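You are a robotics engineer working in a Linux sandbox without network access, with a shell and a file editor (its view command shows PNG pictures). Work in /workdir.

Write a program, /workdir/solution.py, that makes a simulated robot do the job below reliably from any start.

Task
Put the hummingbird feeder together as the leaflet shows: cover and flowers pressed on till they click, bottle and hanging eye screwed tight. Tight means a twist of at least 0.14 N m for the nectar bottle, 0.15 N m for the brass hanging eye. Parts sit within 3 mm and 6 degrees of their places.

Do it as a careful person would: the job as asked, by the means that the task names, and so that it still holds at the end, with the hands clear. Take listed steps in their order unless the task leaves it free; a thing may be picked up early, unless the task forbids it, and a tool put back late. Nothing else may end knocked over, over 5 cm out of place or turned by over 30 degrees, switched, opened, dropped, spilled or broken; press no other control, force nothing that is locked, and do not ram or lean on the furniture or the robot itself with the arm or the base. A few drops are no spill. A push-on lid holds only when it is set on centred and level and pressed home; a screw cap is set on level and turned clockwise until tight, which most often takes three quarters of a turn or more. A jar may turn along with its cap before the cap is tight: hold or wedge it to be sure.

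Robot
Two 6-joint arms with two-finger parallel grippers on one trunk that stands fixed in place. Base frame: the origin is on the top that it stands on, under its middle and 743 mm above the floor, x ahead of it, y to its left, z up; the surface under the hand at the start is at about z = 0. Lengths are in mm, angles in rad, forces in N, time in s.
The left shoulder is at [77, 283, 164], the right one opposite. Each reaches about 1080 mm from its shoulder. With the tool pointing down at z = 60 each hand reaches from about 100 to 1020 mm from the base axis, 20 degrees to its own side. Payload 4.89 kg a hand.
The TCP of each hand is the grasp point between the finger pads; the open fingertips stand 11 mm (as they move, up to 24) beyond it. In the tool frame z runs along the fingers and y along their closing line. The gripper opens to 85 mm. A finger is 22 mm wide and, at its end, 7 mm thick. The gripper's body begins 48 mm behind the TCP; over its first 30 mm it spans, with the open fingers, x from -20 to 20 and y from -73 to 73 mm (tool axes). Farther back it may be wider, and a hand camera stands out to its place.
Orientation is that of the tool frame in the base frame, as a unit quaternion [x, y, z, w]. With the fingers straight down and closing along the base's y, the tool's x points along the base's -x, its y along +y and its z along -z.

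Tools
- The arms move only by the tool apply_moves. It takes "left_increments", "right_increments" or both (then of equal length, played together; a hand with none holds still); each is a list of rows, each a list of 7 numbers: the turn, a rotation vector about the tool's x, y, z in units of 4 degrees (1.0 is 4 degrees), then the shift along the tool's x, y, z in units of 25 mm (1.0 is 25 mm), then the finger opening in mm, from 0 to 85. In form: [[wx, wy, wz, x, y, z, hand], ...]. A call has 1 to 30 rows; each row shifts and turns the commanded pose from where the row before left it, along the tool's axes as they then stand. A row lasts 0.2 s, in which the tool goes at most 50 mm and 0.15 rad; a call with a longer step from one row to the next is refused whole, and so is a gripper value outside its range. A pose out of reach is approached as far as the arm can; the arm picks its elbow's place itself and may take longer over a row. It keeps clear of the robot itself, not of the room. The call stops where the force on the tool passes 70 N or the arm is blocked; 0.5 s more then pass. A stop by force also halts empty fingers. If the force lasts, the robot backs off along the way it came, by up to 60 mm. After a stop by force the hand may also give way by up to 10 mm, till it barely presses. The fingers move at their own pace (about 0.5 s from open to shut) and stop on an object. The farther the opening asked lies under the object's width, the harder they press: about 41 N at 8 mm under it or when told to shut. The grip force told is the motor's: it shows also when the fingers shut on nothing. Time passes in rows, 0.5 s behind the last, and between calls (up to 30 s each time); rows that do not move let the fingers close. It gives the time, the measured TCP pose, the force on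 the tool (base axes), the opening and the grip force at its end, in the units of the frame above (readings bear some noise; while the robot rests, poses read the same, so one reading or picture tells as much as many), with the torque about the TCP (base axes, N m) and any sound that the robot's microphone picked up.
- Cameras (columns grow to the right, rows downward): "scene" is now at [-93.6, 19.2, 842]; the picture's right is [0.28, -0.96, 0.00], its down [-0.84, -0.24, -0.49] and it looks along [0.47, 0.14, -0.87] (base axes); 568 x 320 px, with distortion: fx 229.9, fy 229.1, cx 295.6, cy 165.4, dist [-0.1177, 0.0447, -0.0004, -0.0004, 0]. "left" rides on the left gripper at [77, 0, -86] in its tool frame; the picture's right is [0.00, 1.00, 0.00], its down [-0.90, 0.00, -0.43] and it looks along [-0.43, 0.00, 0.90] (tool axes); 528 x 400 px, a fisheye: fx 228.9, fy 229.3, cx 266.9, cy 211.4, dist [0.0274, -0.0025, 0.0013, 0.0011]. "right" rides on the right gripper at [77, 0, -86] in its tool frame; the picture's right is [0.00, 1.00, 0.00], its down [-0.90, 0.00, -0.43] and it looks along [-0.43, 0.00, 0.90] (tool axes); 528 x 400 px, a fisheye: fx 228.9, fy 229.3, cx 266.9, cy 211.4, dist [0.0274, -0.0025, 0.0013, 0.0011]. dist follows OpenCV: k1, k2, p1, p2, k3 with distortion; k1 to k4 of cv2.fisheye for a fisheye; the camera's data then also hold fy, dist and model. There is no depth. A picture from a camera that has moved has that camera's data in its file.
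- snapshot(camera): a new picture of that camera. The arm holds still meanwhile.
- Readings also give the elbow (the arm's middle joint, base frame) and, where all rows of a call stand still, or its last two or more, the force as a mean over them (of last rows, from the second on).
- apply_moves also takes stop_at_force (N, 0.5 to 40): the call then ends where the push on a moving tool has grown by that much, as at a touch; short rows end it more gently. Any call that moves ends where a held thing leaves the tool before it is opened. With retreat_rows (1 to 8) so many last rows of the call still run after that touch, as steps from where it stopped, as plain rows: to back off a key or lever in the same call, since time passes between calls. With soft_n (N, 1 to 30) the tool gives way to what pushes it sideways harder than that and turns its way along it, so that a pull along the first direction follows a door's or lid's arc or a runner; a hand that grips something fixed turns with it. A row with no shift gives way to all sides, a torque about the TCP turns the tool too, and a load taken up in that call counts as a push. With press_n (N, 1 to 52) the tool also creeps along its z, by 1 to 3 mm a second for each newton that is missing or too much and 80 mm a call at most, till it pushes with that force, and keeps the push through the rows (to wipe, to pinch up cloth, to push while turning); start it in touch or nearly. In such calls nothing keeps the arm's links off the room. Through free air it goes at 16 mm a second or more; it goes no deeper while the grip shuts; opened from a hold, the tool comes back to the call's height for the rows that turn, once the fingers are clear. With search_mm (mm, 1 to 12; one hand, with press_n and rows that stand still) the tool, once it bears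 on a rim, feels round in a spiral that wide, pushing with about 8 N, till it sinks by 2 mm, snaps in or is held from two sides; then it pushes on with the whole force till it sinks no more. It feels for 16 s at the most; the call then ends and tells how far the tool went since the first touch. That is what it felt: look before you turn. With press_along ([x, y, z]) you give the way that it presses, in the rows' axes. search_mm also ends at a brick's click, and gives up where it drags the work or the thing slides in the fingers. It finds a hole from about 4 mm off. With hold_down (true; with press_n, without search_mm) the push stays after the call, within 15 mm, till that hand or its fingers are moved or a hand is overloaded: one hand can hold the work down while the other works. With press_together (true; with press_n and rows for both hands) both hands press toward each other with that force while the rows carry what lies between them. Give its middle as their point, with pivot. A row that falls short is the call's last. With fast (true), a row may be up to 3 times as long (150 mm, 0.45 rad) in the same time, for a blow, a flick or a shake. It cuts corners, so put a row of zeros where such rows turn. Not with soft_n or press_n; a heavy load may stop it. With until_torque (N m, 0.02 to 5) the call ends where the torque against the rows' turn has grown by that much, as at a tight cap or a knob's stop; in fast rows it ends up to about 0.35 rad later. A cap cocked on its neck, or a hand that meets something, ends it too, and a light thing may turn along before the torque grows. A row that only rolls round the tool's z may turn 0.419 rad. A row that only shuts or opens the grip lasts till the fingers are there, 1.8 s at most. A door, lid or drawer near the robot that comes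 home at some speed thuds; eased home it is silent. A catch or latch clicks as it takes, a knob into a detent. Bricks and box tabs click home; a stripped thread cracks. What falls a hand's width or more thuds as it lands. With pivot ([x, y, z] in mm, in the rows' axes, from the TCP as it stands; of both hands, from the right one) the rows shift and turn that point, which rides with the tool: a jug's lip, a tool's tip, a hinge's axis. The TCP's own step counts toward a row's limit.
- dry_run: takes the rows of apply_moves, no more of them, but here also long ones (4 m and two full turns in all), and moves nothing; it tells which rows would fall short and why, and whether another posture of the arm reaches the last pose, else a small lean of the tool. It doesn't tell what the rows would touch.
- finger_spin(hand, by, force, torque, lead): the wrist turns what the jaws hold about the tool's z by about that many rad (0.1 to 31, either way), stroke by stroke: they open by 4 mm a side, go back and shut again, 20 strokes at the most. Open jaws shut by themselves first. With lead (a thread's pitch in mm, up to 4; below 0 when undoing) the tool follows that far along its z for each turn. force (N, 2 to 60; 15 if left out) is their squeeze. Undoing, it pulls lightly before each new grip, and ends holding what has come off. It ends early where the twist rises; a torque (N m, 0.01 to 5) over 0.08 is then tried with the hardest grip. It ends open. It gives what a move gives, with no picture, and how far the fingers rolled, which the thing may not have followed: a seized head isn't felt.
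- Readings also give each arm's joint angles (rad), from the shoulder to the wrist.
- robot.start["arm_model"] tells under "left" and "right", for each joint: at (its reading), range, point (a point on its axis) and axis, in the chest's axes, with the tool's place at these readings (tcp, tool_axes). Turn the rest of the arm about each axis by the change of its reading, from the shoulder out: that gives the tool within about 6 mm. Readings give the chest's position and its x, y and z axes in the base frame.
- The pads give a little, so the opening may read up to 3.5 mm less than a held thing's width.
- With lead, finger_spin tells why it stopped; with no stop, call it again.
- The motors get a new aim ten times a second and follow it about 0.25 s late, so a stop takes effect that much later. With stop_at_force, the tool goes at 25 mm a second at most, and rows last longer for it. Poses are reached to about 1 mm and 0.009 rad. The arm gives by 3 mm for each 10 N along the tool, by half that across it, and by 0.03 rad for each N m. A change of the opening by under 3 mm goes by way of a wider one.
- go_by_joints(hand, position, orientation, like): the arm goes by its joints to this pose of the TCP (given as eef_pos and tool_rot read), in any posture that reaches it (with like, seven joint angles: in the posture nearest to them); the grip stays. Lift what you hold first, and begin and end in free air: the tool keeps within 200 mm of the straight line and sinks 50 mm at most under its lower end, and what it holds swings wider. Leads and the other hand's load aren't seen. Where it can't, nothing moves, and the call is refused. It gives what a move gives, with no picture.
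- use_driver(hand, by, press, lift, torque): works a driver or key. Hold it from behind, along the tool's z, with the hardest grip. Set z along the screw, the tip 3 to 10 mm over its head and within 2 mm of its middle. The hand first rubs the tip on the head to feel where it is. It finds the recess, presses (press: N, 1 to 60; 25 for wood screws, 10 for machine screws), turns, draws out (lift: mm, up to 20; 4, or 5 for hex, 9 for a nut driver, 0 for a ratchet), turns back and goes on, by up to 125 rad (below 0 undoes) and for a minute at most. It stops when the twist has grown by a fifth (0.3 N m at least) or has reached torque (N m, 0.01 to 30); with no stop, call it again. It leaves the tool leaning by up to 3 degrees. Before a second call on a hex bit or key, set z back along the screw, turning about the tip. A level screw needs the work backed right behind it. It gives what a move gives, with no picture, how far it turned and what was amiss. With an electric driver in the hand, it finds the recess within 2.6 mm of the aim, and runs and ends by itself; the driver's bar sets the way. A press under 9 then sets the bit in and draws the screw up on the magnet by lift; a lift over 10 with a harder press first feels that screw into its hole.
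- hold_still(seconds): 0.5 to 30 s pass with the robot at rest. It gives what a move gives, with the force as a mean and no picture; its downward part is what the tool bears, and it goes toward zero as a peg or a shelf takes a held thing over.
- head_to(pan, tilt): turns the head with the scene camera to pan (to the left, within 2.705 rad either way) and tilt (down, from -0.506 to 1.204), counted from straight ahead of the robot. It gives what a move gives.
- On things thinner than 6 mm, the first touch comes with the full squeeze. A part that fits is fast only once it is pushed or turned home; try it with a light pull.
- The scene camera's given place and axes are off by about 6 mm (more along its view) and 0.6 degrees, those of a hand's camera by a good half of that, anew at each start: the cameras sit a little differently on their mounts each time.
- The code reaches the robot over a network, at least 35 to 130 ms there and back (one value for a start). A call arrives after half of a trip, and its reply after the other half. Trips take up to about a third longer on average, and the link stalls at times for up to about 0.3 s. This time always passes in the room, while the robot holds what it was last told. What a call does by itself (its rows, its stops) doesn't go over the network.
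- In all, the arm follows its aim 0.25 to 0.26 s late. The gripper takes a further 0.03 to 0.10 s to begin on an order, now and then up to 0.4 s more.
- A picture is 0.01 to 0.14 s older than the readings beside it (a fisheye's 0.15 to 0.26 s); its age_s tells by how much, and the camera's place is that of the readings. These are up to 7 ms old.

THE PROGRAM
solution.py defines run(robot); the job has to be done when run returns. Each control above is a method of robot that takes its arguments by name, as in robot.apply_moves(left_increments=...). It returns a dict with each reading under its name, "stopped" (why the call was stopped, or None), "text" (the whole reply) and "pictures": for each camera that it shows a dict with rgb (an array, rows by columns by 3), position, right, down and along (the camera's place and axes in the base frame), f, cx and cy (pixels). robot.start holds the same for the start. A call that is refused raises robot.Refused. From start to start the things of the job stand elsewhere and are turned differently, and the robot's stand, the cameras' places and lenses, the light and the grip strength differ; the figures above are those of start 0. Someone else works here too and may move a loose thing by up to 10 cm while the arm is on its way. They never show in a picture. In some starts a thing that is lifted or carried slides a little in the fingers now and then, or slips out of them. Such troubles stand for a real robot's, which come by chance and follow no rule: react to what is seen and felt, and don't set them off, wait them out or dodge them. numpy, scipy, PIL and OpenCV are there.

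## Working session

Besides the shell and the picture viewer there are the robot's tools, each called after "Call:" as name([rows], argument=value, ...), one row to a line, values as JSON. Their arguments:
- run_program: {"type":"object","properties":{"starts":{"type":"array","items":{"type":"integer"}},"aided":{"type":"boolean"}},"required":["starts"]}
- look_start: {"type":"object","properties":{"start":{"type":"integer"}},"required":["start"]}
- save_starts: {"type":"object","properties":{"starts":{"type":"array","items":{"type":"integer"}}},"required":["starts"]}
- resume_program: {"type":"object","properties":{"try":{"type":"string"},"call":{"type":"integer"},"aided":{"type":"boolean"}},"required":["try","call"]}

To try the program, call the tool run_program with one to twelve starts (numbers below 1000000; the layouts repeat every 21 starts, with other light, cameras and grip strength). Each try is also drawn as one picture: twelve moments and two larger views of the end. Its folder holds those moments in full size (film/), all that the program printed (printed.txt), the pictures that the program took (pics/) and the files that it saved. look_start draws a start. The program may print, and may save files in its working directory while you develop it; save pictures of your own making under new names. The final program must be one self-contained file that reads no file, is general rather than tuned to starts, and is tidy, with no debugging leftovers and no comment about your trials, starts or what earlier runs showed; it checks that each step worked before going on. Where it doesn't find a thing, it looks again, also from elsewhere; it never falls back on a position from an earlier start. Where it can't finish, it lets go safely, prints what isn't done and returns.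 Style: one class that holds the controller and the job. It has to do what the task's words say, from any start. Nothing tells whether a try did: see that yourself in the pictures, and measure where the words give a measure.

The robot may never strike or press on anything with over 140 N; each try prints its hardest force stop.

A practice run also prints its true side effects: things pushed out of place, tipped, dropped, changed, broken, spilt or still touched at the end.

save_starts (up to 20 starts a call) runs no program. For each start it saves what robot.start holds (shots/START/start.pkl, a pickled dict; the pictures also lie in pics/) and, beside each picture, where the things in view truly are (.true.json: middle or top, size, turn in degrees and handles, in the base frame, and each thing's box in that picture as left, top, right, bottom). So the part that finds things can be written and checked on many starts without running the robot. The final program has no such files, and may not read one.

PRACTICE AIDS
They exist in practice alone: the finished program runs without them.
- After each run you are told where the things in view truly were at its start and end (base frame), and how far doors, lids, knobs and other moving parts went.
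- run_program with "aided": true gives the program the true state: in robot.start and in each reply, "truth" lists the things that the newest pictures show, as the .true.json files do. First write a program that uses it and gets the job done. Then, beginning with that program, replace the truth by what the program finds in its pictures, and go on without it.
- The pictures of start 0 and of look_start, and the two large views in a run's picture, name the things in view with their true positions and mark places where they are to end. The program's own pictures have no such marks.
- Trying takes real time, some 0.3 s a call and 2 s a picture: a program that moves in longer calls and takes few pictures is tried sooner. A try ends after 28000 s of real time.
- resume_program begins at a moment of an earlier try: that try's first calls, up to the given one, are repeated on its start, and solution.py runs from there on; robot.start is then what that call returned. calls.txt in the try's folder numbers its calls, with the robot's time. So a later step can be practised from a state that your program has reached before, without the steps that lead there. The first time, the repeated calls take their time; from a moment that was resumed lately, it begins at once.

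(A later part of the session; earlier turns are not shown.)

```bash
cd /workdir; cat src/a_head.py src/b_parts.py src/d_arm.py
```

```text
"""Puts the hummingbird feeder together: cover, four flowers, bottle, roof, ant moat, hanging eye.

Parts are found by colour in the scene and hand pictures and then measured by fitting their
outlines. Lengths are in mm, angles in rad, forces in N, torques in N m. A frame is a 4 x 4 matrix.
"""
import functools
import itertools
import re
from types import SimpleNamespace

import cv2
import numpy as np
from scipy.spatial.transform import Rotation

UP = np.array([0.0, 0.0, 1.0])
HANDS = ("left", "right")


# ---------------------------------------------------------------- frames

def unit(v):
    v = np.asarray(v, float)
    return v / (np.linalg.norm(v, axis=-1, keepdims=True) + 1e-12)


def turn(vector):
    return Rotation.from_rotvec(vector).as_matrix()


def turn_vector(matrix):
    return Rotation.from_matrix(matrix).as_rotvec()


def wrap(angle, period=2 * np.pi):
    return (angle + period / 2) % period - period / 2


def heading(angle):
    return np.stack([np.cos(angle), np.sin(angle), np.zeros_like(angle)], -1)


def frame(position=(0, 0, 0), axes=None):
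    out = np.eye(4)
    out[:3, 3] = position
    if axes is not None:
        out[:3, :3] = axes
    return out


def inverse(pose):
    return frame(-pose[:3, :3].T @ pose[:3, 3], pose[:3, :3].T)


def apply(pose, points):
    return np.asarray(points, float) @ pose[:3, :3].T + pose[:3, 3]


def shifted(pose, by):
    return frame(pose[:3, 3] + by, pose[:3, :3])


def tilt_of(pose):
    return float(np.arccos(np.clip(pose[2, 2], -1, 1)))


def yaw_of(pose):
    return float(np.arctan2(pose[1, 0], pose[0, 0]))


def gap(a, b):
    """Distance on the table between two frames."""
    return float(np.linalg.norm(a[:2, 3] - b[:2, 3]))


def fingers_down(yaw, lean=0.0):
    """Tool axes: the camera looks towards yaw and the fingers lean that way from straight down."""
    return turn(UP * yaw) @ turn([0, -lean, 0]) @ np.diag([-1.0, 1.0, -1.0])



# ---------------------------------------------------------------- shapes

def circle(radius, height, count=None, centre=(0, 0)):
    """Points and tangents of a level circle."""
    angles = np.linspace(0, 2 * np.pi, count or int(np.clip(radius * 2.5, 14, 100)), endpoint=False)
    return radius * heading(angles) + [*centre, height], heading(angles + np.pi / 2)


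def wire(corners, step=5.0):
    """Points and tangents along straight pieces, the corners left out."""
    points, tangents = [], []
    for a, b in zip(corners[:-1], corners[1:]):
        count = max(1, int(np.linalg.norm(b - a) / step))
        points.append(a + (np.arange(count)[:, None] + 0.5) / count * (b - a))
        tangents.append(np.tile(unit(b - a), (count, 1)))
    return np.vstack(points), np.vstack(tangents)


PERCH = 87.8 * heading(np.arange(17) * np.pi / 8) + 12 * UP
SPOKES = [np.outer([68, 84], heading(np.pi / 4 + k * np.pi / 2)) + 12 * UP for k in range(4)]
HOLES = 46.0 * heading(np.arange(4) * np.pi / 2) + 10.5 * UP
BLOCK = np.array([90.0, 60.0, 10.0])
BLOCK_FOOT = np.array([[1, 1, 0], [-1, 1, 0], [-1, -1, 0], [1, -1, 0], [1, 1, 0]]) * BLOCK
RING = tuple(a[:, [0, 2, 1]] + [0, 0, z] for a, z in zip(circle(12.5, 0, 28), (29.5, 0)))

# Each part is a profile (radius, height) turned about its z axis, with its foot at z = 0.
# blob: colour, height and radius of the patch it is found by; creases: circles that show as edges;
# lines: other edges; tubes: (points, tangents, radius); bulk: the profile to keep clear of; tipped: tilts at which it can also rest.
SHAPES = {
    "dish": dict(blob=("green", 18, 55), profile=[(0, 0), (64, 0), (65.5, 30), (62.5, 30), (60, 3), (0, 3)],
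                 creases=[(65.5, 30), (62.5, 30)], bulk=[(0, 0), (91, 0), (91, 15), (66, 15), (66, 30), (0, 30)],
                 tubes=[(*wire(PERCH, 8), 2.0)] + [(*wire(spoke, 3), 2.0) for spoke in SPOKES]),
    "cover": dict(blob=("red", 10, 55), creases=[(66.7, 10.5), (19.5, 26.8), (15, 26.8)],
                  profile=[(0, 0), (60, 0), (60, 7), (66.7, 7), (66.7, 10.5), (19.5, 10.5), (19.5, 26.8), (15, 26.8),
                           (15, 10.5), (0, 10.5)], lines=[circle(4.8, h[2], 16, h[:2]) for h in HOLES]),
    "flower": dict(blob=("yellow", 14, 12), creases=[(4, 0), (13.3, 20.5)], lines=[circle(2.4, 15.5, 30)],
                   profile=[(0, 0), (4, 0), (4, 9), (11.3, 9), (13, 13), (13.3, 20.5), (2.4, 15.5), (0, 15.5)],
                   tipped=(0.89, 1.52, np.pi)),
    "bottle": dict(blob=("copper", 128, 22), creases=[(25.8, 121.2), (26.2, 130), (26, 40.6), (13.8, 1), (2.7, 191)],
                   blurred=(0, 16, 40),
                   profile=[(0, 0), (13, 0), (13, 16), (26, 40), (26, 121.3), (26, 130), (12, 133), (12, 140.5), (2.8, 140.5),
                            (2.8, 192), (0, 192)], tipped=(np.pi / 2,)),
    "roof": dict(blob=("copper", 10, 55), creases=[(70.6, 0.7), (12.9, 21.2), (12.2, 34.4), (3.1, 34.5)],
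                 profile=[(0, 18), (12, 18), (70, 0), (70.6, 0), (70.6, 1), (12.5, 21.2), (12.2, 34.4), (0, 34.4)]),
    "cup": dict(blob=("red", 18, 22), creases=[(22.3, 1.4), (24.1, 25.7), (22, 26.6), (7, 28), (3.5, 28)],
                profile=[(0, 0), (22, 0), (24, 26), (22, 26), (19.5, 2), (7, 2), (7, 28), (0, 28)], blurred=(0, 2),
                bulk=[(0, 0), (24, 0), (24, 28), (0, 28)], tipped=(np.pi / 2, np.pi)),
    "eye": dict(blob=("brass", 10, 10), creases=[(10.8, 0), (11, 11.3)], tubes=[(*RING, 3.0)],
                profile=[(0, 0), (11, 0), (11, 11.3), (4, 11.3), (4, 15), (0, 15)],
                bulk=[(0, 0), (11, 0), (15.5, 24), (15.5, 35), (7, 45), (0, 45)], tipped=(1.83,)),
    "block": dict(blob=("wood", 20, 55), profile=[], creases=[], lines=[wire(BLOCK_FOOT), wire(BLOCK_FOOT + 20 * UP)]),
}
LEAFLET, LEAFLET_SLOPE = np.array([210.0, 96.5, 265.0]), 0.53
ORDER = ("cover", "flower", "flower", "flower", "flower", "bottle", "roof", "cup", "eye")
SNAPS = ("cover", "flower")
NAMES = {"cover": "feeder cover", "flower": "feeding flower", "bottle": "nectar bottle", "roof": "rain roof",
         "cup": "ant moat cup", "eye": "hanging eye", "dish": "nectar dish"}
# Grips on a standing and on a lying part: the height on its axis, how far the fingertips may pass it, the width there.
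GRIPS = {"cover": [(20, 7, 39)], "flower": [(16.5, 5, 27), (15, 5, 27)], "bottle": [(158, 16, 5.5), (100, 12, 52)],
         "roof": [(28.5, 5.5, 26)], "cup": [(22, 11, 48), (20, 8, 47)], "eye": [(29.5, 11.5, 6), (29.5, 4, 31)]}
TWIST_GRIPS = {"bottle": (137, 3.7, 24), "eye": GRIPS["eye"][0]}
# Height of a part's foot when it misses and bears on the rim, how far it sinks when it finds its way in,
# how far off it may be for that, and the height of its foot when it is home.
FITS = {"cover": (30, 4, 2.5, 23), "flower": (34, 4, 2.2, 25), "bottle": (50, 6, 1.3, 34), "roof": (208, 6, 1.2, 156),
        "cup": (226, 6, 1.0, 191.5), "eye": (226, 3, 0.9, 219.5)}
PITCH, TIGHT = {"bottle": 3.0, "eye": 1.0}, 0.2
CELL, BORDER = 0.25, 30.0


@functools.cache
def distance_table(kind, bulky):
    shape = SHAPES[kind]
    profile = np.array(shape.get("bulk", shape["profile"]) if bulky else shape["profile"], float)
    size = np.ceil((profile.max(0) + [BORDER, 2 * BORDER]) / CELL).astype(int)
    solid = np.zeros(size[::-1], np.uint8)
    cv2.fillPoly(solid, [np.round((profile + [0, BORDER]) / CELL).astype(np.int32)], 1)
    outside, inside = (cv2.distanceTransform(side, cv2.DIST_L2, cv2.DIST_MASK_PRECISE) for side in (1 - solid, solid))
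    return (outside - np.maximum(inside - 1, 0)) * CELL


def distance_to(kind, points, bulky=True):
    """Signed distance of points, given in the thing's own frame, from its surface."""
    if kind == "block":
        beyond = abs(points - BLOCK[2] * UP) - BLOCK
        return np.linalg.norm(np.maximum(beyond, 0), axis=-1) + np.minimum(beyond.max(-1), 0)
    if kind == "leaflet":
        face = (LEAFLET_SLOPE * points[..., 2] - LEAFLET[1] - points[..., 1]) / np.hypot(1, LEAFLET_SLOPE)
        return np.maximum(face, (abs(points) - LEAFLET).max(-1))
    table = distance_table(kind, bulky)
    across, up = np.hypot(points[..., 0], points[..., 1]) / CELL, (points[..., 2] + BORDER) / CELL
    column, row = np.minimum(across, table.shape[1] - 1), np.clip(up, 0, table.shape[0] - 1)
    return table[(row + 0.5).astype(int), (column + 0.5).astype(int)] + np.hypot(across - column, up - row) * CELL * 0.8


@functools.cache
def solids(kind):
    """Convex pieces of a thing, each as its colour and a cloud of points."""
    if kind == "block":
        rim = np.vstack([wire(BLOCK_FOOT, 30)[0], BLOCK_FOOT])
        return [("wood", np.vstack([rim, rim + 2 * BLOCK[2] * UP]))]
    shape, pieces = SHAPES[kind], []
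    for low, high in zip(shape["profile"][:-1], shape["profile"][1:]):
        if high[1] > low[1]:
            colour = shape["blob"][0] if kind != "bottle" else "pink" if low[1] < 120 else "copper" if low[1] < 140 else "brass"
            pieces.append((colour, np.vstack([circle(*end, 20)[0] for end in (low, high)])))
    if kind == "eye":
        beads = RING[0][::2, None] + 3.0 * np.vstack([np.eye(3), -np.eye(3)])
        pieces += [("brass", np.vstack(pair)) for pair in zip(beads, np.roll(beads, 1, 0))]
    return pieces


@functools.cache
def extent(kind):
    """Middle of a thing in its own frame, and the radius of a ball round it."""
    points = np.vstack([cloud for _, cloud in solids(kind)])
    middle = UP * points[:, 2].max() / 2
    return middle, np.linalg.norm(points - middle, axis=1).max()


def middle_of(kind, pose):
    return apply(pose, extent(kind)[0])


def crease_of(profile, crease, camera):
    """The part of a crease at which one of the two faces that meet there is turned to the camera."""
    corner = np.argmin(np.linalg.norm(np.subtract(profile, crease), axis=1))
    points, tangents = circle(*crease)
    outward, sight = np.cross(tangents, UP), unit(camera - points)
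    facing = [(sight * (rise * outward - spread * UP)).sum(1) > 0.05
              for spread, rise in unit(np.diff(profile[max(corner - 1, 0):corner + 2], axis=0))]
    return points[np.any(facing, 0)], tangents[np.any(facing, 0)]


def edges_of(kind, camera):
    """Points and tangents of all edges and outlines as seen from this point of the part's frame."""
    shape = SHAPES[kind]
    curves = [crease_of(shape["profile"], crease, camera) for crease in shape["creases"]] + shape.get("lines", [])
    away, towards = np.hypot(camera[0], camera[1]) + 1e-6, np.arctan2(camera[1], camera[0])
    for (r0, z0), (r1, z1) in zip(shape["profile"][:-1], shape["profile"][1:]):
        cosine = (r0 + (r1 - r0) * (camera[2] - z0) / (z1 - z0)) / away if z1 - z0 > 4 else 1
        for side in (-1, 1) if abs(cosine) < 1 and z0 not in shape.get("blurred", ()) else ():
            outward = heading(towards + side * np.arccos(cosine))
            curves.append(wire([r0 * outward + z0 * UP, r1 * outward + z1 * UP], 3.0))
    for points, tangents, radius in shape.get("tubes", []):
        across = radius * unit(np.cross(tangents, camera - points))
        curves += [(points + across, tangents), (points - across, tangents)]
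    return tuple(np.vstack(part) for part in zip(*curves))

# ---------------------------------------------------------------- arms

SIDE, OTHER = {"left": 1.0, "right": -1.0}, {"left": "right", "right": "left"}
UPPER_ARM, FOREARM, WRIST_OFFSET, WRIST_LINK, TOOL_LENGTH = 425.0, 392.0, 134.0, 100.0, 242.0
ROLL_LIMIT, PARKING_RADIUS, PARKING_HEIGHT, HOVER = 2.95, 490.0, 540.0, 75.0
CAMERA = frame([77.0, 0.0, -86.2], np.array([[0, 1, 0], [-0.9026, 0, -0.4305], [-0.4305, 0, 0.9026]]).T)
CAMERA_SLANT = 0.445
YAWS = np.arange(24) * np.pi / 12
# Where each hand's camera looks over the table from: x, y and the way it faces.
LOOKOUTS = {"right": [(20, -170, 1.9), (130, -150, 2.0), (430, -200, 0.2), (420, 60, 0.3), (260, 140, 1.0)],
            "left": [(420, 230, -0.2), (420, 560, 0.0)]}
MAST = np.array([[0, 0, -20, 0, 0, 20, 48], [-95, 0, 100, 60, 0, 100, 30], [0, 0, 100, -160, 0, 840, 20]], float)


def fingertip(opening):
    """How far the fingertips stand beyond the TCP at this opening."""
    return float(np.sqrt(57.5 ** 2 - (opening / 2 - 5.7) ** 2) - 33.0)


def hand_balls(opening):
    """The gripper and its camera as balls (x, y, z, radius) in the tool frame."""
    tip, half = fingertip(opening), opening / 2
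    balls = [(0, 0, -68, 22), (0, 0, -100, 40), (80, 0, -97, 20), (55, 0, -112, 15), (-45, 0, -100, 21)]
    for side in (-1, 1):
        balls += [(x, side * (half + 3.5), tip - z, 3.5) for x in (-7.5, 0, 7.5) for z in (3.5, 10)]
        balls += [(x, side * (half + 5), tip - z, 5.5) for x in (-5.5, 5.5) for z in (18, 28)]
        balls += [(0, side * (half + 13), tip - 42, 14), (0, side * (half + 16), tip - 58, 17),
                  (0, side * (38 + half / 3), -68, 22), (0, side * 30, -75, 24)]
    return np.array(balls, float)


def arm_plane(shoulder, side, position, tool_z):
    """Forward and inward directions of the arm's plane and the direction of the last wrist link."""
    reach = position - TOOL_LENGTH * tool_z - shoulder
    radius = np.maximum(np.hypot(reach[..., 0], reach[..., 1]), WRIST_OFFSET + 1e-3)
    azimuth = np.arctan2(reach[..., 1], reach[..., 0]) + side * np.arcsin(WRIST_OFFSET / radius)
    forward, inward = heading(azimuth), heading(azimuth - side * np.pi / 2)
    return forward, inward, side * np.cross(inward, tool_z)


def roll_of(shoulder, side, poses):
    """Angle of the last joint, counted anticlockwise from above when the fingers point down."""
    tool_x, tool_z = poses[..., :3, 0], poses[..., :3, 2]
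    link = unit(arm_plane(shoulder, side, poses[..., :3, 3], tool_z)[2])
    return np.arctan2((np.cross(link, tool_x) * tool_z).sum(-1), -(link * tool_x).sum(-1))


def poses_with_roll(shoulder, side, position, tool_z, roll):
    link = unit(arm_plane(shoulder, side, position, tool_z)[2])
    tool_x = np.cross(tool_z, link) * np.sin(roll)[:, None] - link * np.cos(roll)[:, None]
    poses = np.tile(np.eye(4), (len(roll), 1, 1))
    poses[:, :3] = np.stack([tool_x, np.cross(tool_z, tool_x), tool_z, position], -1)
    return poses


def arm_links(shoulder, side, poses):
    """Elbow-up solution for each pose: the links as capsules (end, end, radius), and if it exists."""
    position, tool_z = poses[:, :3, 3], poses[:, :3, 2]
    forward, inward, link = arm_plane(shoulder, side, position, tool_z)
    wrist3 = position - TOOL_LENGTH * tool_z
    wrist2 = wrist3 - WRIST_LINK * unit(link)
    wrist1 = wrist2 - (WRIST_OFFSET - 7) * inward
    out, up = ((wrist1 - shoulder) * forward).sum(-1), wrist1[:, 2] - shoulder[2]
    bend = np.arccos(np.clip((out ** 2 + up ** 2 - UPPER_ARM ** 2 - FOREARM ** 2) / (2 * UPPER_ARM * FOREARM), -1, 1))
    pitch = np.arctan2(out, up) - np.arctan2(FOREARM * np.sin(bend), UPPER_ARM + FOREARM * np.cos(bend))
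    elbow = shoulder + UPPER_ARM * (np.sin(pitch)[:, None] * forward + np.cos(pitch)[:, None] * UP)
    wrist_angle = pitch + bend + np.arctan2(link[:, 2], (link * forward).sum(-1))
    exists = ((np.linalg.norm((wrist3 - shoulder)[:, :2], axis=1) > WRIST_OFFSET + 25) & (bend > 0.35) & (bend < 2.8)
              & (pitch > -1.3) & (wrist_angle > -0.9) & (wrist_angle < 4.4) & (forward[:, 0] > -0.97)
              & (np.linalg.norm(link, axis=1) > 0.4) & (abs(roll_of(shoulder, side, poses)) < ROLL_LIMIT))
    top = np.broadcast_to(shoulder, position.shape)
    links = [(top - 150 * UP, top + 10 * UP, 68), (top, top + 150 * inward, 64),
             (top + 138 * inward, elbow + 138 * inward, 52), (elbow + 150 * inward, elbow, 62),
             (elbow + 7 * inward, wrist1, 46), (wrist1 - 15 * inward, wrist2, 44),
             (wrist2 - 20 * unit(link), wrist3, 44), (wrist3 - 10 * tool_z, position - 120 * tool_z, 42)]
    return np.stack([np.column_stack([a, b, np.full(len(a), r)]) for a, b, r in links], 1), exists


def link_balls(links):
    steps = np.linspace(0, 1, 8)[:, None]
    centres = links[..., None, :3] * (1 - steps) + links[..., None, 3:6] * steps
    radii = np.broadcast_to(links[..., None, 6:], centres.shape[:-1] + (1,))
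    return np.concatenate([centres, radii], -1).reshape(links.shape[:-2] + (-1, 4))


def placed_balls(poses, balls):
    centres = np.einsum("nij,kj->nki", poses[:, :3, :3], balls[:, :3]) + poses[:, None, :3, 3]
    return np.concatenate([centres, np.broadcast_to(balls[:, 3:], centres.shape[:2] + (1,))], -1)


def capsule_room(balls, capsules):
    """Least room between the balls (n, k, 4) and the capsules ((n,) m, 7), for each n."""
    start, span = capsules[..., None, :, :3], capsules[..., None, :, 3:6] - capsules[..., None, :, :3]
    offset = balls[:, :, None, :3] - start
    along = np.clip((offset * span).sum(-1) / ((span * span).sum(-1) + 1e-9), 0, 1)
    room = np.linalg.norm(offset - along[..., None] * span, axis=-1) - capsules[..., None, :, 6] - balls[:, :, 3:]
    return room.min((1, 2))



def straight(start, end, step=20.0, swing=0.12):
    """Poses along the straight way between two frames, the first left out."""
    shift, rotation = end[:3, 3] - start[:3, 3], turn_vector(end[:3, :3] @ start[:3, :3].T)
    count = int(max(np.linalg.norm(shift) / step, np.linalg.norm(rotation) / swing)) + 1
    return np.array([frame(start[:3, 3] + shift * part, turn(rotation * part) @ start[:3, :3])
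                     for part in np.arange(1, count + 1) / count])


def swept(shoulder, side, corners, step):
    """Poses along legs that are even in radius, bearing, height, roll and lean, eased at each corner."""
    def poses_at(rows):
        position = shoulder * [1, 1, 0] + rows[:, :1] * heading(rows[:, 1]) + rows[:, 2:3] * UP
        return poses_with_roll(shoulder, side, position, unit(rows[:, 4:]), rows[:, 3])

    legs = [corners[:1]]
    for a, b in zip(corners[:-1], corners[1:]):
        trial = poses_at(np.linspace(a, b, 9))
        shifts = np.linalg.norm(np.diff(trial[:, :3, 3], axis=0), axis=1)
        swings = Rotation.from_matrix(trial[1:, :3, :3] @ trial[:-1, :3, :3].transpose(0, 2, 1)).magnitude()
        length = 8 * max(shifts.max() / step, swings.max() / 0.125)
        if length > 0.01:
            pace = np.array([0.3, 0.6] + [1.0] * int(max(np.ceil(length - 1.8), 0)) + [0.6, 0.3, 0.0])
            legs.append(a + np.cumsum(pace)[:, None] / pace.sum() * (b - a))
    return poses_at(np.vstack(legs))


def routes(shoulder, side, start, goal, step):
    """Ways between two poses, the shortest first: direct, over a height, and drawn in or out."""
    ends = []
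    for pose in (start, goal):
        reach = pose[:3, 3] - shoulder
        ends.append([np.hypot(*reach[:2]), np.arctan2(reach[1], reach[0]), pose[2, 3], roll_of(shoulder, side, pose),
                     *pose[:3, 2]])
    a, b = np.array(ends)
    yield swept(shoulder, side, np.array([a, b]), step)
    top = max(a[2], b[2])
    for radius, height in itertools.product((None, a[0], b[0], 300, 480, 600), top + np.array([0, 40, 90, 160, 260, 360])):
        corners = np.array([a, a, a, b, b, b])
        corners[1:5, 2] = height
        if radius:
            corners[2:4, 0] = radius
        yield swept(shoulder, side, corners, step)


def view_poses(target, distance, slant):
    """Tool poses all round a point, with the hand's camera aimed at it, slant from straight down."""
    all_axes = [fingers_down(yaw, slant - CAMERA_SLANT) for yaw in YAWS]
    return np.array([frame(target - axes @ (distance * CAMERA[:3, 2] + CAMERA[:3, 3]), axes) for axes in all_axes])
```

```bash
cd /workdir; cat src/g1_motion.py src/g3_handling.py
```

```text
# ---------------------------------------------------------------- the job

class FeederJob:
    """Drives the robot and puts the feeder together, one arm at a time."""

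    def __init__(self, robot):
        self.robot, self.reading = robot, robot.start
        self.shoulder = {hand: np.add(robot.start["chest position"], robot.start["arm_model"][hand]["point"][0])
                         for hand in HANDS}
        self.command = dict.fromkeys(HANDS, 85.0)
        self.correction = dict.fromkeys(HANDS + ("scene",), np.eye(4))
        self.calibrated = set()
        self.things, self.feeder = [], []
        self.names = itertools.count()
        self.held = self.dropped = None
        self.sounds = []

    # ------------------------------------------------------------ readings and plain moves

    def call(self, control, **arguments):
        self.reading = getattr(self.robot, control)(**arguments)
        for line in re.findall(r"heard: (.*)", self.reading["text"]):
            self.sounds += re.findall(r"[a-z]+", line)

    def tool(self, hand):
        return frame(self.reading[hand + "_eef_pos"], Rotation.from_quat(self.reading[hand + "_tool_rot"]).as_matrix())

    def width(self, hand):
        return self.reading[hand + "_opening"]

    def play(self, hand, poses, **options):
        """Goes through these poses, a row for each. Tells whether the move was stopped."""
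        for first in range(0, len(poses), 30):
            before, rows = self.tool(hand), []
            if first and np.linalg.norm((poses[first - 1] - before)[:3, 3]) > 6:
                before = poses[first - 1]
            for pose in poses[first:first + 30]:
                step, before = inverse(before) @ pose, pose
                rows.append([*map(float, turn_vector(step[:3, :3]) / np.radians(4)), *map(float, step[:3, 3] / 25),
                             float(self.command[hand])])
            self.call("apply_moves", **{hand + "_increments": rows}, **options)
            if self.reading["stopped"]:
                return True
        return False

    def move(self, hand, pose, step=20.0, **options):
        return self.play(hand, [*straight(self.tool(hand), pose, step), pose], **options)

    def settle(self, hand, pose, within=0.6):
        """Corrects the hand until its measured pose is the one asked for."""
        for _ in range(4):
            error = inverse(self.tool(hand)) @ pose
            if np.linalg.norm(error[:3, 3]) < within and np.linalg.norm(turn_vector(error[:3, :3])) < 0.012 * within / 0.6:
                return
            if self.move(hand, pose, 5.0, stop_at_force=5.0):
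                return

    def back_off(self, hand, by=HOVER):
        self.move(hand, self.tool(hand) @ frame(-by * UP), 12.0)

    def fingers(self, hand, opening):
        self.command[hand] = float(np.clip(opening, 0, 85))
        self.call("apply_moves", **{hand + "_increments": [[0.0] * 6 + [self.command[hand]]]})

    def shut(self, hand, width):
        """Shuts the fingers, slowly where they are to meet a thing of this width."""
        self.command[hand] = 0.0
        self.call("apply_moves", **{hand + "_increments": [[0.0] * 6 + [opening] for opening in (width + 7.0, width + 3.5, width, 0.0)]})

    # ------------------------------------------------------------ keeping clear

    def of_kind(self, kind):
        return [thing for thing in self.things if thing.kind == kind]

    def bulk(self, hand, opening=None):
        """The hand and what it holds, or else the bare hand at this opening, as balls in the tool frame."""
        balls = hand_balls(opening or min(self.width(hand), 85))
        if self.held and self.held.hand == hand and not opening:
            points = apply(self.held.in_hand, np.vstack([cloud[::3] for _, cloud in solids(self.held.kind)]))
            balls = np.vstack([balls, np.column_stack([points, np.zeros(len(points))])])
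        return balls

    def room_from_things(self, balls, ignore=()):
        """Least distance of each set of balls from the table and the things on it."""
        room = (balls[..., 2] - balls[..., 3]).min(-1)
        for thing in self.things:
            if thing is not self.held and thing not in ignore:
                distance = distance_to(thing.kind, apply(inverse(thing.pose), balls[..., :3])) - balls[..., 3]
                room = np.minimum(room, distance.min(-1) - (8 if thing.kind == "leaflet" else 0))
        return room

    def room_for_arm(self, hand, poses, balls):
        """What is left of the margins that the arm keeps from itself, the mast, the things and the wall."""
        links, exists = arm_links(self.shoulder[hand], SIDE[hand], poses)
        arm, tool = link_balls(links[:, 2:]), placed_balls(poses, balls)
        wrist = np.concatenate([link_balls(links[:, 5:]), tool], 1)
        whole = np.concatenate([arm, tool], 1)
        rooms = [np.where(exists, 1e3, -1e3), capsule_room(wrist, links[:, :3]) - 36, capsule_room(whole, MAST) - 34,
                 capsule_room(tool, links[:, 3:5]) - 30, self.room_from_things(arm[:, 16:]) - 20]
        for leaflet in self.of_kind("leaflet"):
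            local, base = (apply(inverse(leaflet.pose), points) for points in (whole[..., :3], self.shoulder[hand]))
            wall = base[1] + 72 if base[1] > -130 else 120 + 0.33 * abs(local[..., 0])
            rooms.append((wall - local[..., 1] - whole[..., 3]).min(-1))
        return np.min(rooms, axis=0)

    def room(self, hand, poses, margin=18.0, opening=None, ignore=()):
        balls = self.bulk(hand, opening)
        return np.minimum(self.room_for_arm(hand, poses, balls),
                          self.room_from_things(placed_balls(poses, balls), ignore) - margin)

    def capsules(self, hand, pose):
        """An arm with its hand, as capsules."""
        balls = placed_balls(pose[None], np.array([[0, 0, -20, 62], [0, 0, -75, 76], [75, 0, -100, 28]], float))[0]
        links = arm_links(self.shoulder[hand], SIDE[hand], pose[None])[0][0]
        return np.vstack([links, np.column_stack([balls[:, :3], balls])])

    def room_from_other(self, hand, poses, other_pose):
        links = arm_links(self.shoulder[hand], SIDE[hand], poses)[0]
        balls = np.concatenate([link_balls(links[:, 2:]), placed_balls(poses, self.bulk(hand)[::2])], 1)
        return capsule_room(balls, self.capsules(OTHER[hand], other_pose)) - 38

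    def parking(self, hand):
        """High poses in which an arm may wait, the nearest first."""
        bearings = SIDE[hand] * np.array([0.0, -0.45, 0.4, 0.85, 1.3] if self.of_kind("leaflet") else [0.0, -0.45])
        position = self.shoulder[hand] * [1, 1, 0] + PARKING_RADIUS * heading(bearings) + PARKING_HEIGHT * UP
        poses = poses_with_roll(self.shoulder[hand], SIDE[hand], position, np.tile(-UP, (len(bearings), 1)), 0 * bearings)
        poses = poses[self.room(hand, poses) >= 0]
        return sorted(poses, key=lambda pose: gap(pose, self.tool(hand))) or [self.tool(hand)]

    def workable(self, hand, poses, margin=18.0, opening=None, ignore=()):
        """Room at these poses, given that the other arm may be parked wherever it suits."""
        room = self.room(hand, poses, margin, opening, ignore)
        good = room >= 0
        if good.any():
            apart = np.max([self.room_from_other(hand, poses[good], pose) for pose in self.parking(OTHER[hand])], axis=0)
            room[good] = np.where(apart < 0, apart, room[good])
        return room

    def route(self, hand, goal, other_pose):
        """The first way to the goal that is clear, or at least no tighter than its ends are."""
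        step = 25.0 if self.held and self.held.hand == hand else 40.0
        for poses in routes(self.shoulder[hand], SIDE[hand], self.tool(hand), goal, step):
            room = np.minimum(self.room(hand, poses), self.room_from_other(hand, poses, other_pose))
            from_ends = np.linalg.norm(poses[:, None, :3, 3] - poses[[0, -1], :3, 3], axis=-1)
            if (room >= np.minimum(room[[0, -1]] - 1.5 + 0.1 * from_ends, 0).min(1)).all():
                return poses[1:]
        return None

    def travel(self, hand, goal, then=()):
        """Goes to a pose in free air, if there is a way. The other arm is parked clear of the poses that follow, too."""
        other = OTHER[hand]
        for waiting in self.parking(other):
            if self.room_from_other(hand, np.array([goal, *then]), waiting).min() < 0:
                continue
            way = self.route(hand, goal, waiting)
            parked = np.linalg.norm((waiting - self.tool(other))[:3, 3]) < 15
            way_out = [] if parked or way is None else self.route(other, waiting, self.tool(hand))
            if way is not None and way_out is not None:
                self.follow(other, way_out)
                self.follow(hand, way)
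                return True
        return False

    def park(self, hand):
        for pose in self.parking(hand):
            way = self.route(hand, pose, self.tool(OTHER[hand]))
            if way is not None:
                return self.follow(hand, way)

    def follow(self, hand, way):
        if len(way) and (self.play(hand, way) or np.linalg.norm((way[-1] - self.tool(hand))[:3, 3]) > 15):
            raise RuntimeError(f"the {hand} arm was held up on its way")
        if len(way) > 1 and np.linalg.norm((way[-1] - self.tool(hand))[:3, 3]) > 5:
            self.move(hand, way[-1])

    # ------------------------------------------------------------ picking up and putting down

    def grasps(self, part, lean):
        """Tool poses (stance, offset on the pad) that hold a part with this extra lean, their costs, and the part's width."""
        tilt, bearing = tilt_of(part.pose), np.arctan2(part.pose[1, 2], part.pose[0, 2])
        height, deepest, width = GRIPS[part.kind][-1 if tilt > 0.3 else 0]
        point, leans = apply(part.pose, height * UP), {lean, -lean}
        lowest = point[2] - deepest if tilt <= 0.3 else self.floor_at(point) + 1.8
        if tilt > 2.6:
            stances = [(yaw, way * (0.75 - lean), 0) for yaw in YAWS for way in (-1, 1)]
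        elif tilt > 0.3:
            stances = [(bearing + np.pi * (way > 0), way * tilt / 2 + more, 0) for way in (-1, 1) for more in leans]
        elif part.kind == "eye":
            stances = [(yaw_of(part.pose) + half + askew, slope, 12 * abs(askew))
                       for half in (0, np.pi) for askew in (0, -0.3, 0.3, -0.6, 0.6) for slope in leans]
        else:
            stances = [(yaw, slope, 0) for yaw in YAWS for slope in leans]
        poses, costs = [], []
        for (yaw, slope, cost), side in itertools.product(stances, (0, -4, 4, -7, 7)):
            axes = fingers_down(yaw, slope)
            corner = 11 * abs(axes[2, 0]) + side * axes[2, 0]
            depth = min(deepest, (point[2] - lowest - corner) / np.cos(slope))
            sound = depth > -1 and abs(slope) < 1.1 and (slope or not side or part.kind not in PITCH)
            poses.append(frame(point - axes @ [side, 0, fingertip(width) - depth], axes))
            costs.append(cost + 0.5 * abs(side) + 0.6 * (deepest - depth) if sound else np.inf)
        return np.reshape(poses, (-1, 5, 4, 4)), np.reshape(costs, (-1, 5)), width

    def best_grasp(self, part, hands):
        """The hand, pose, opening and width of the roomiest grasp among those that lean least, or None."""
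        for lean in (0.0, 0.2, 0.4, 0.6):
            poses, costs, width = self.grasps(part, lean)
            ways = poses[:, :, None] @ np.array([frame(-back * UP) for back in (0, 15, 40, HOVER)])
            options, efforts = [], {}
            for hand in hands:
                room = self.workable(hand, ways[:, 0, ::3].reshape(-1, 4, 4), -50.0, width + 15).reshape(-1, 2).min(1)
                roll = self.roll(hand, poses[:, 0])
                effort = 0.5 * abs(roll - self.roll(hand)) + 0.5 * abs(roll) + 3 * hands.index(hand) - 0.1 * np.minimum(room, 12)
                efforts[hand] = np.where(room >= 0, effort, np.inf)
            for extra in (15, 9):
                opening = max(width, 27 if part.kind == "eye" else 15) + extra
                balls = placed_balls(ways.reshape(-1, 4, 4), hand_balls(opening)).reshape(costs.size, -1, 4)
                room = self.room_from_things(balls, [part]).reshape(costs.shape)
                own = distance_to(part.kind, apply(inverse(part.pose), balls[..., :3])) - balls[..., 3]
                fits = (room > 1) & (own.min(1).reshape(costs.shape) > -0.5)
                for hand in hands:
                    cost = np.where(fits, costs + efforts[hand][:, None] - 1.5 * np.minimum(room, 5) - 0.2 * extra, np.inf)
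                    options.append((cost.min(), hand, poses.reshape(-1, 4, 4)[cost.argmin()], opening, width))
            cost, *choice = min(options, key=lambda option: option[0])
            if cost < np.inf:
                return choice
        return None

    def find(self, part):
        """Chooses a hand for a loose part and finds the part with its camera. Gives the hand and its view."""
        hands = sorted(HANDS, key=lambda hand: (hand not in self.calibrated, hand == "left"))
        choice = self.best_grasp(part, hands)
        hand = choice[0] if choice else min(HANDS, key=lambda hand: abs(np.linalg.norm(part.pose[:3, 3] - self.shoulder[hand]) - 550))
        self.calibrate(hand)
        middle, size = middle_of(part.kind, part.pose), extent(part.kind)[1]
        roll = 1.3 * (part.tries % 3 - 1) * bool(part.tries)
        for distance, slant, aside, reach in ((165 + size, 0.8, 0, 60), (300 + size, 0.5, 0.9, 170), (380 + size, 0.45, -1.5, 400)):
            views = self.look_at(hand, middle, distance, slant, roll + aside)
            if views and self.recognise(part, views, reach):
                if tilt_of(part.pose) > 0.3:
                    views += self.look_at(hand, middle_of(part.kind, part.pose), 165 + size, 0.5, self.roll(hand) - 1.6 * np.sign(self.roll(hand)))
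                    self.recognise(part, views, 30)
                return hand, views
        self.survey()
        raise RuntimeError(f"the {NAMES[part.kind]} had to be searched for")

    def hover(self, part):
        """Brings an open hand over a loose part, measuring it until the grasp stands firm. Gives that grasp."""
        hand, views = self.find(part)
        for number in range(5):
            choice = self.best_grasp(part, [hand])
            if choice is None:
                raise RuntimeError(f"no room to grip the {NAMES[part.kind]}")
            _, grasp, opening, _ = choice
            above = grasp @ frame(-HOVER * UP)
            change = inverse(self.tool(hand)) @ above
            if abs(self.command[hand] - opening) > 1:
                self.fingers(hand, opening)
            if number and np.linalg.norm(change[:3, 3]) < 12 and np.linalg.norm(turn_vector(change[:3, :3])) < 0.6:
                if np.linalg.norm(change[:3, 3]) > 4 or np.linalg.norm(turn_vector(change[:3, :3])) > 0.1:
                    self.move(hand, above)
                return choice
            if not self.travel(hand, above, [grasp]):
                raise RuntimeError(f"no way to the {NAMES[part.kind]}")
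            view = self.look(hand)
            views = (views[:2] if self.shows(part, view) > 0.25 else []) + [view]
            if not self.recognise(part, views, 30 if len(views) > 1 else 150):
                raise RuntimeError(f"the {NAMES[part.kind]} is no longer where it was")
            for block in self.of_kind("block"):
                if distance_to("block", apply(inverse(block.pose), part.pose[:3, 3])) < 60:
                    self.refine(block, views, self.others(block))
        raise RuntimeError(f"the {NAMES[part.kind]} does not show clearly")

    def grip(self, part, hand, grasp, opening, width):
        """Goes in from the hovering pose and shuts the fingers on a part."""
        for back, step, within in ((20, 8.0, 1.6), (0, 4.0, 0.9)):
            if self.move(hand, grasp @ frame(-back * UP), step, stop_at_force=4.0):
                self.back_off(hand)
                raise RuntimeError(f"the fingers met something on the way to the {NAMES[part.kind]}")
            self.settle(hand, grasp @ frame(-back * UP), within)
        self.shut(hand, width)
        if not max(width - 4, 2.0) < self.width(hand) < width + 3.5:
            self.fingers(hand, opening)
            self.back_off(hand)
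            raise RuntimeError(f"the fingers did not shut on the {NAMES[part.kind]}")
        part.hand, part.width, part.opening, self.held = hand, self.width(hand), opening, part
        part.grip = GRIPS[part.kind][-1 if tilt_of(part.pose) > 0.3 else 0][0] * UP
        self.square(part)

    def square(self, part):
        """Notes how a part sits in the hand, given that the pads have centred it and lined it up."""
        pose = inverse(self.tool(part.hand)) @ part.pose
        along = unit(pose[:3, 2] * [1, 0, 1])
        across = unit(pose[:3, 1] - along * (along @ pose[:3, 1]))
        if part.kind == "eye" and part.width < 12:
            across = np.array([0, np.sign(across[1]), 0])
        axes = np.column_stack([np.cross(across, along), across, along])
        part.in_hand = frame(apply(pose, part.grip) * [1, 0, 1] - axes @ part.grip, axes)

    def carried(self):
        """Pose of the held part. Raises an error if it has turned in the fingers or left them."""
        part, width = self.held, self.width(self.held.hand)
        part.pose = self.tool(part.hand) @ part.in_hand
        if width < 2.0:
            self.held, self.dropped = None, part
            raise RuntimeError(f"the {NAMES[part.kind]} slipped out of the fingers")
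        if width < part.width - 3.5:
            part.width = width
            raise RuntimeError(f"the {NAMES[part.kind]} turned in the fingers")
        return part.pose

    def fit_held(self, view):
        """Measures how the held part sits in the hand, as it may have slid up or down."""
        part, trials = self.held, []
        pivot = frame(apply(self.carried(), part.grip), view["tool"][:3, :3])
        for slide in np.arange(0, 40, 4) if part.kind == "bottle" else np.arange(-12, 13, 3):
            trial = SimpleNamespace(kind=part.kind, pose=shifted(part.pose, -slide * UP))
            agreement = fit_edges([view], [([trial], pivot, [0.9, 0.4, 1.5, 0.01, 0.02, 0.01])], [], reaches=(8, 5, 3, 2, 1.5, 1.5))
            moved = abs(trial.pose[2, 3] - part.pose[2, 3])
            trials.append((agreement - 0.03 * min(moved, 2.5) - 0.002 * moved, trial.pose))
        part.pose = max(trials, key=lambda entry: entry[0])[1]
        part.in_hand = inverse(view["tool"]) @ part.pose

    def lift(self, by):
        self.move(self.held.hand, shifted(self.tool(self.held.hand), by * UP), 6.0)
        self.carried()

    def lower(self, pose, force, step):
        """Lowers the held part towards a pose until it bears on something. Gives the pose it has then."""
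        part = self.held
        self.play(part.hand, straight(self.tool(part.hand), pose @ inverse(part.in_hand), step), stop_at_force=force)
        return self.carried()

    def let_go(self):
        part, self.held = self.held, None
        self.fingers(part.hand, part.opening)
        self.back_off(part.hand)

    def put_down(self):
        """Sets the held part on a free spot near the feeder, upright or as near to it as the hand can turn it."""
        part, hand = self.held, self.held.hand
        self.fit_held(self.look(hand))
        lean = np.arctan2(-part.in_hand[0, 2], -part.in_hand[2, 2])
        lean = lean if abs(lean) < 1.15 else 0.8 * np.sign(lean)
        middle, size = extent(part.kind)
        spots = np.vstack([self.feeder[0].pose[:3, 3] + radius * heading(YAWS) for radius in (150, 185, 220)])
        space = np.min([distance_to(thing.kind, apply(inverse(thing.pose), spots + 12 * UP)) for thing in self.others(part)], 0)
        space = np.minimum(space, np.linalg.norm(spots, axis=1) - 110) - min(size, 72)
        cost = np.linalg.norm(spots - part.pose[:3, 3], axis=1) - 6 * np.minimum(space, 55)
        for spot in spots[[k for k in np.argsort(cost) if space[k] > 12]]:
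            over = [frame(spot + (2 * middle[2] + rise) * UP, fingers_down(yaw)) for yaw in YAWS[::2] for rise in (0, HOVER)]
            if np.mean(self.workable(hand, np.array(over), -50.0, 60.0).reshape(-1, 2).min(1) > 5) < 0.5:
                continue
            poses = []
            for yaw in YAWS:
                axes = fingers_down(yaw, lean) @ part.in_hand[:3, :3]
                lowest = min((cloud @ axes[2]).min() for _, cloud in solids(part.kind))
                poses.append(frame([*(spot - axes @ middle)[:2], -lowest], axes))
            tools = np.array(poses) @ inverse(part.in_hand)
            raised = [tools + frame(8 * UP) - np.eye(4), tools + frame(40 * UP) - np.eye(4), tools @ frame(-HOVER * UP)]
            room = np.min([self.workable(hand, each, 3.0, part.opening) for each in raised], axis=0)
            for k in [k for k in np.argsort(abs(self.roll(hand, tools) - self.roll(hand))) if room[k] >= 0][:3]:
                if self.travel(hand, raised[1][k], [tools[k]]):
                    self.move(hand, raised[0][k], 8.0, stop_at_force=4.0)
                    self.settle(hand, raised[0][k])
                    self.lower(shifted(poses[k], -5 * UP), 2.5, 0.7)
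                    return self.let_go()
        raise RuntimeError(f"no free spot for the {NAMES[part.kind]}")

    def fetch(self, kind):
        """Ends with a part of this kind hanging straight in the fingers. Sets it down first if it cannot be held so."""
        if not self.loose(kind):
            self.survey()
        if not self.loose(kind):
            raise RuntimeError(f"no {NAMES[kind]} was found")
        part = min(self.loose(kind), key=lambda part: (part.tries, gap(part.pose, self.feeder[0].pose)))
        try:
            for _ in range(5):
                self.grip(part, *self.hover(part))
                self.lift(25 + self.floor_at(part.pose[:3, 3]))
                if part.in_hand[2, 2] < -0.99 and tilt_of(part.pose) < 0.15:
                    return part
                self.put_down()
        finally:
            part.tries += 1
        raise RuntimeError(f"the {NAMES[kind]} does not stay upright")
```

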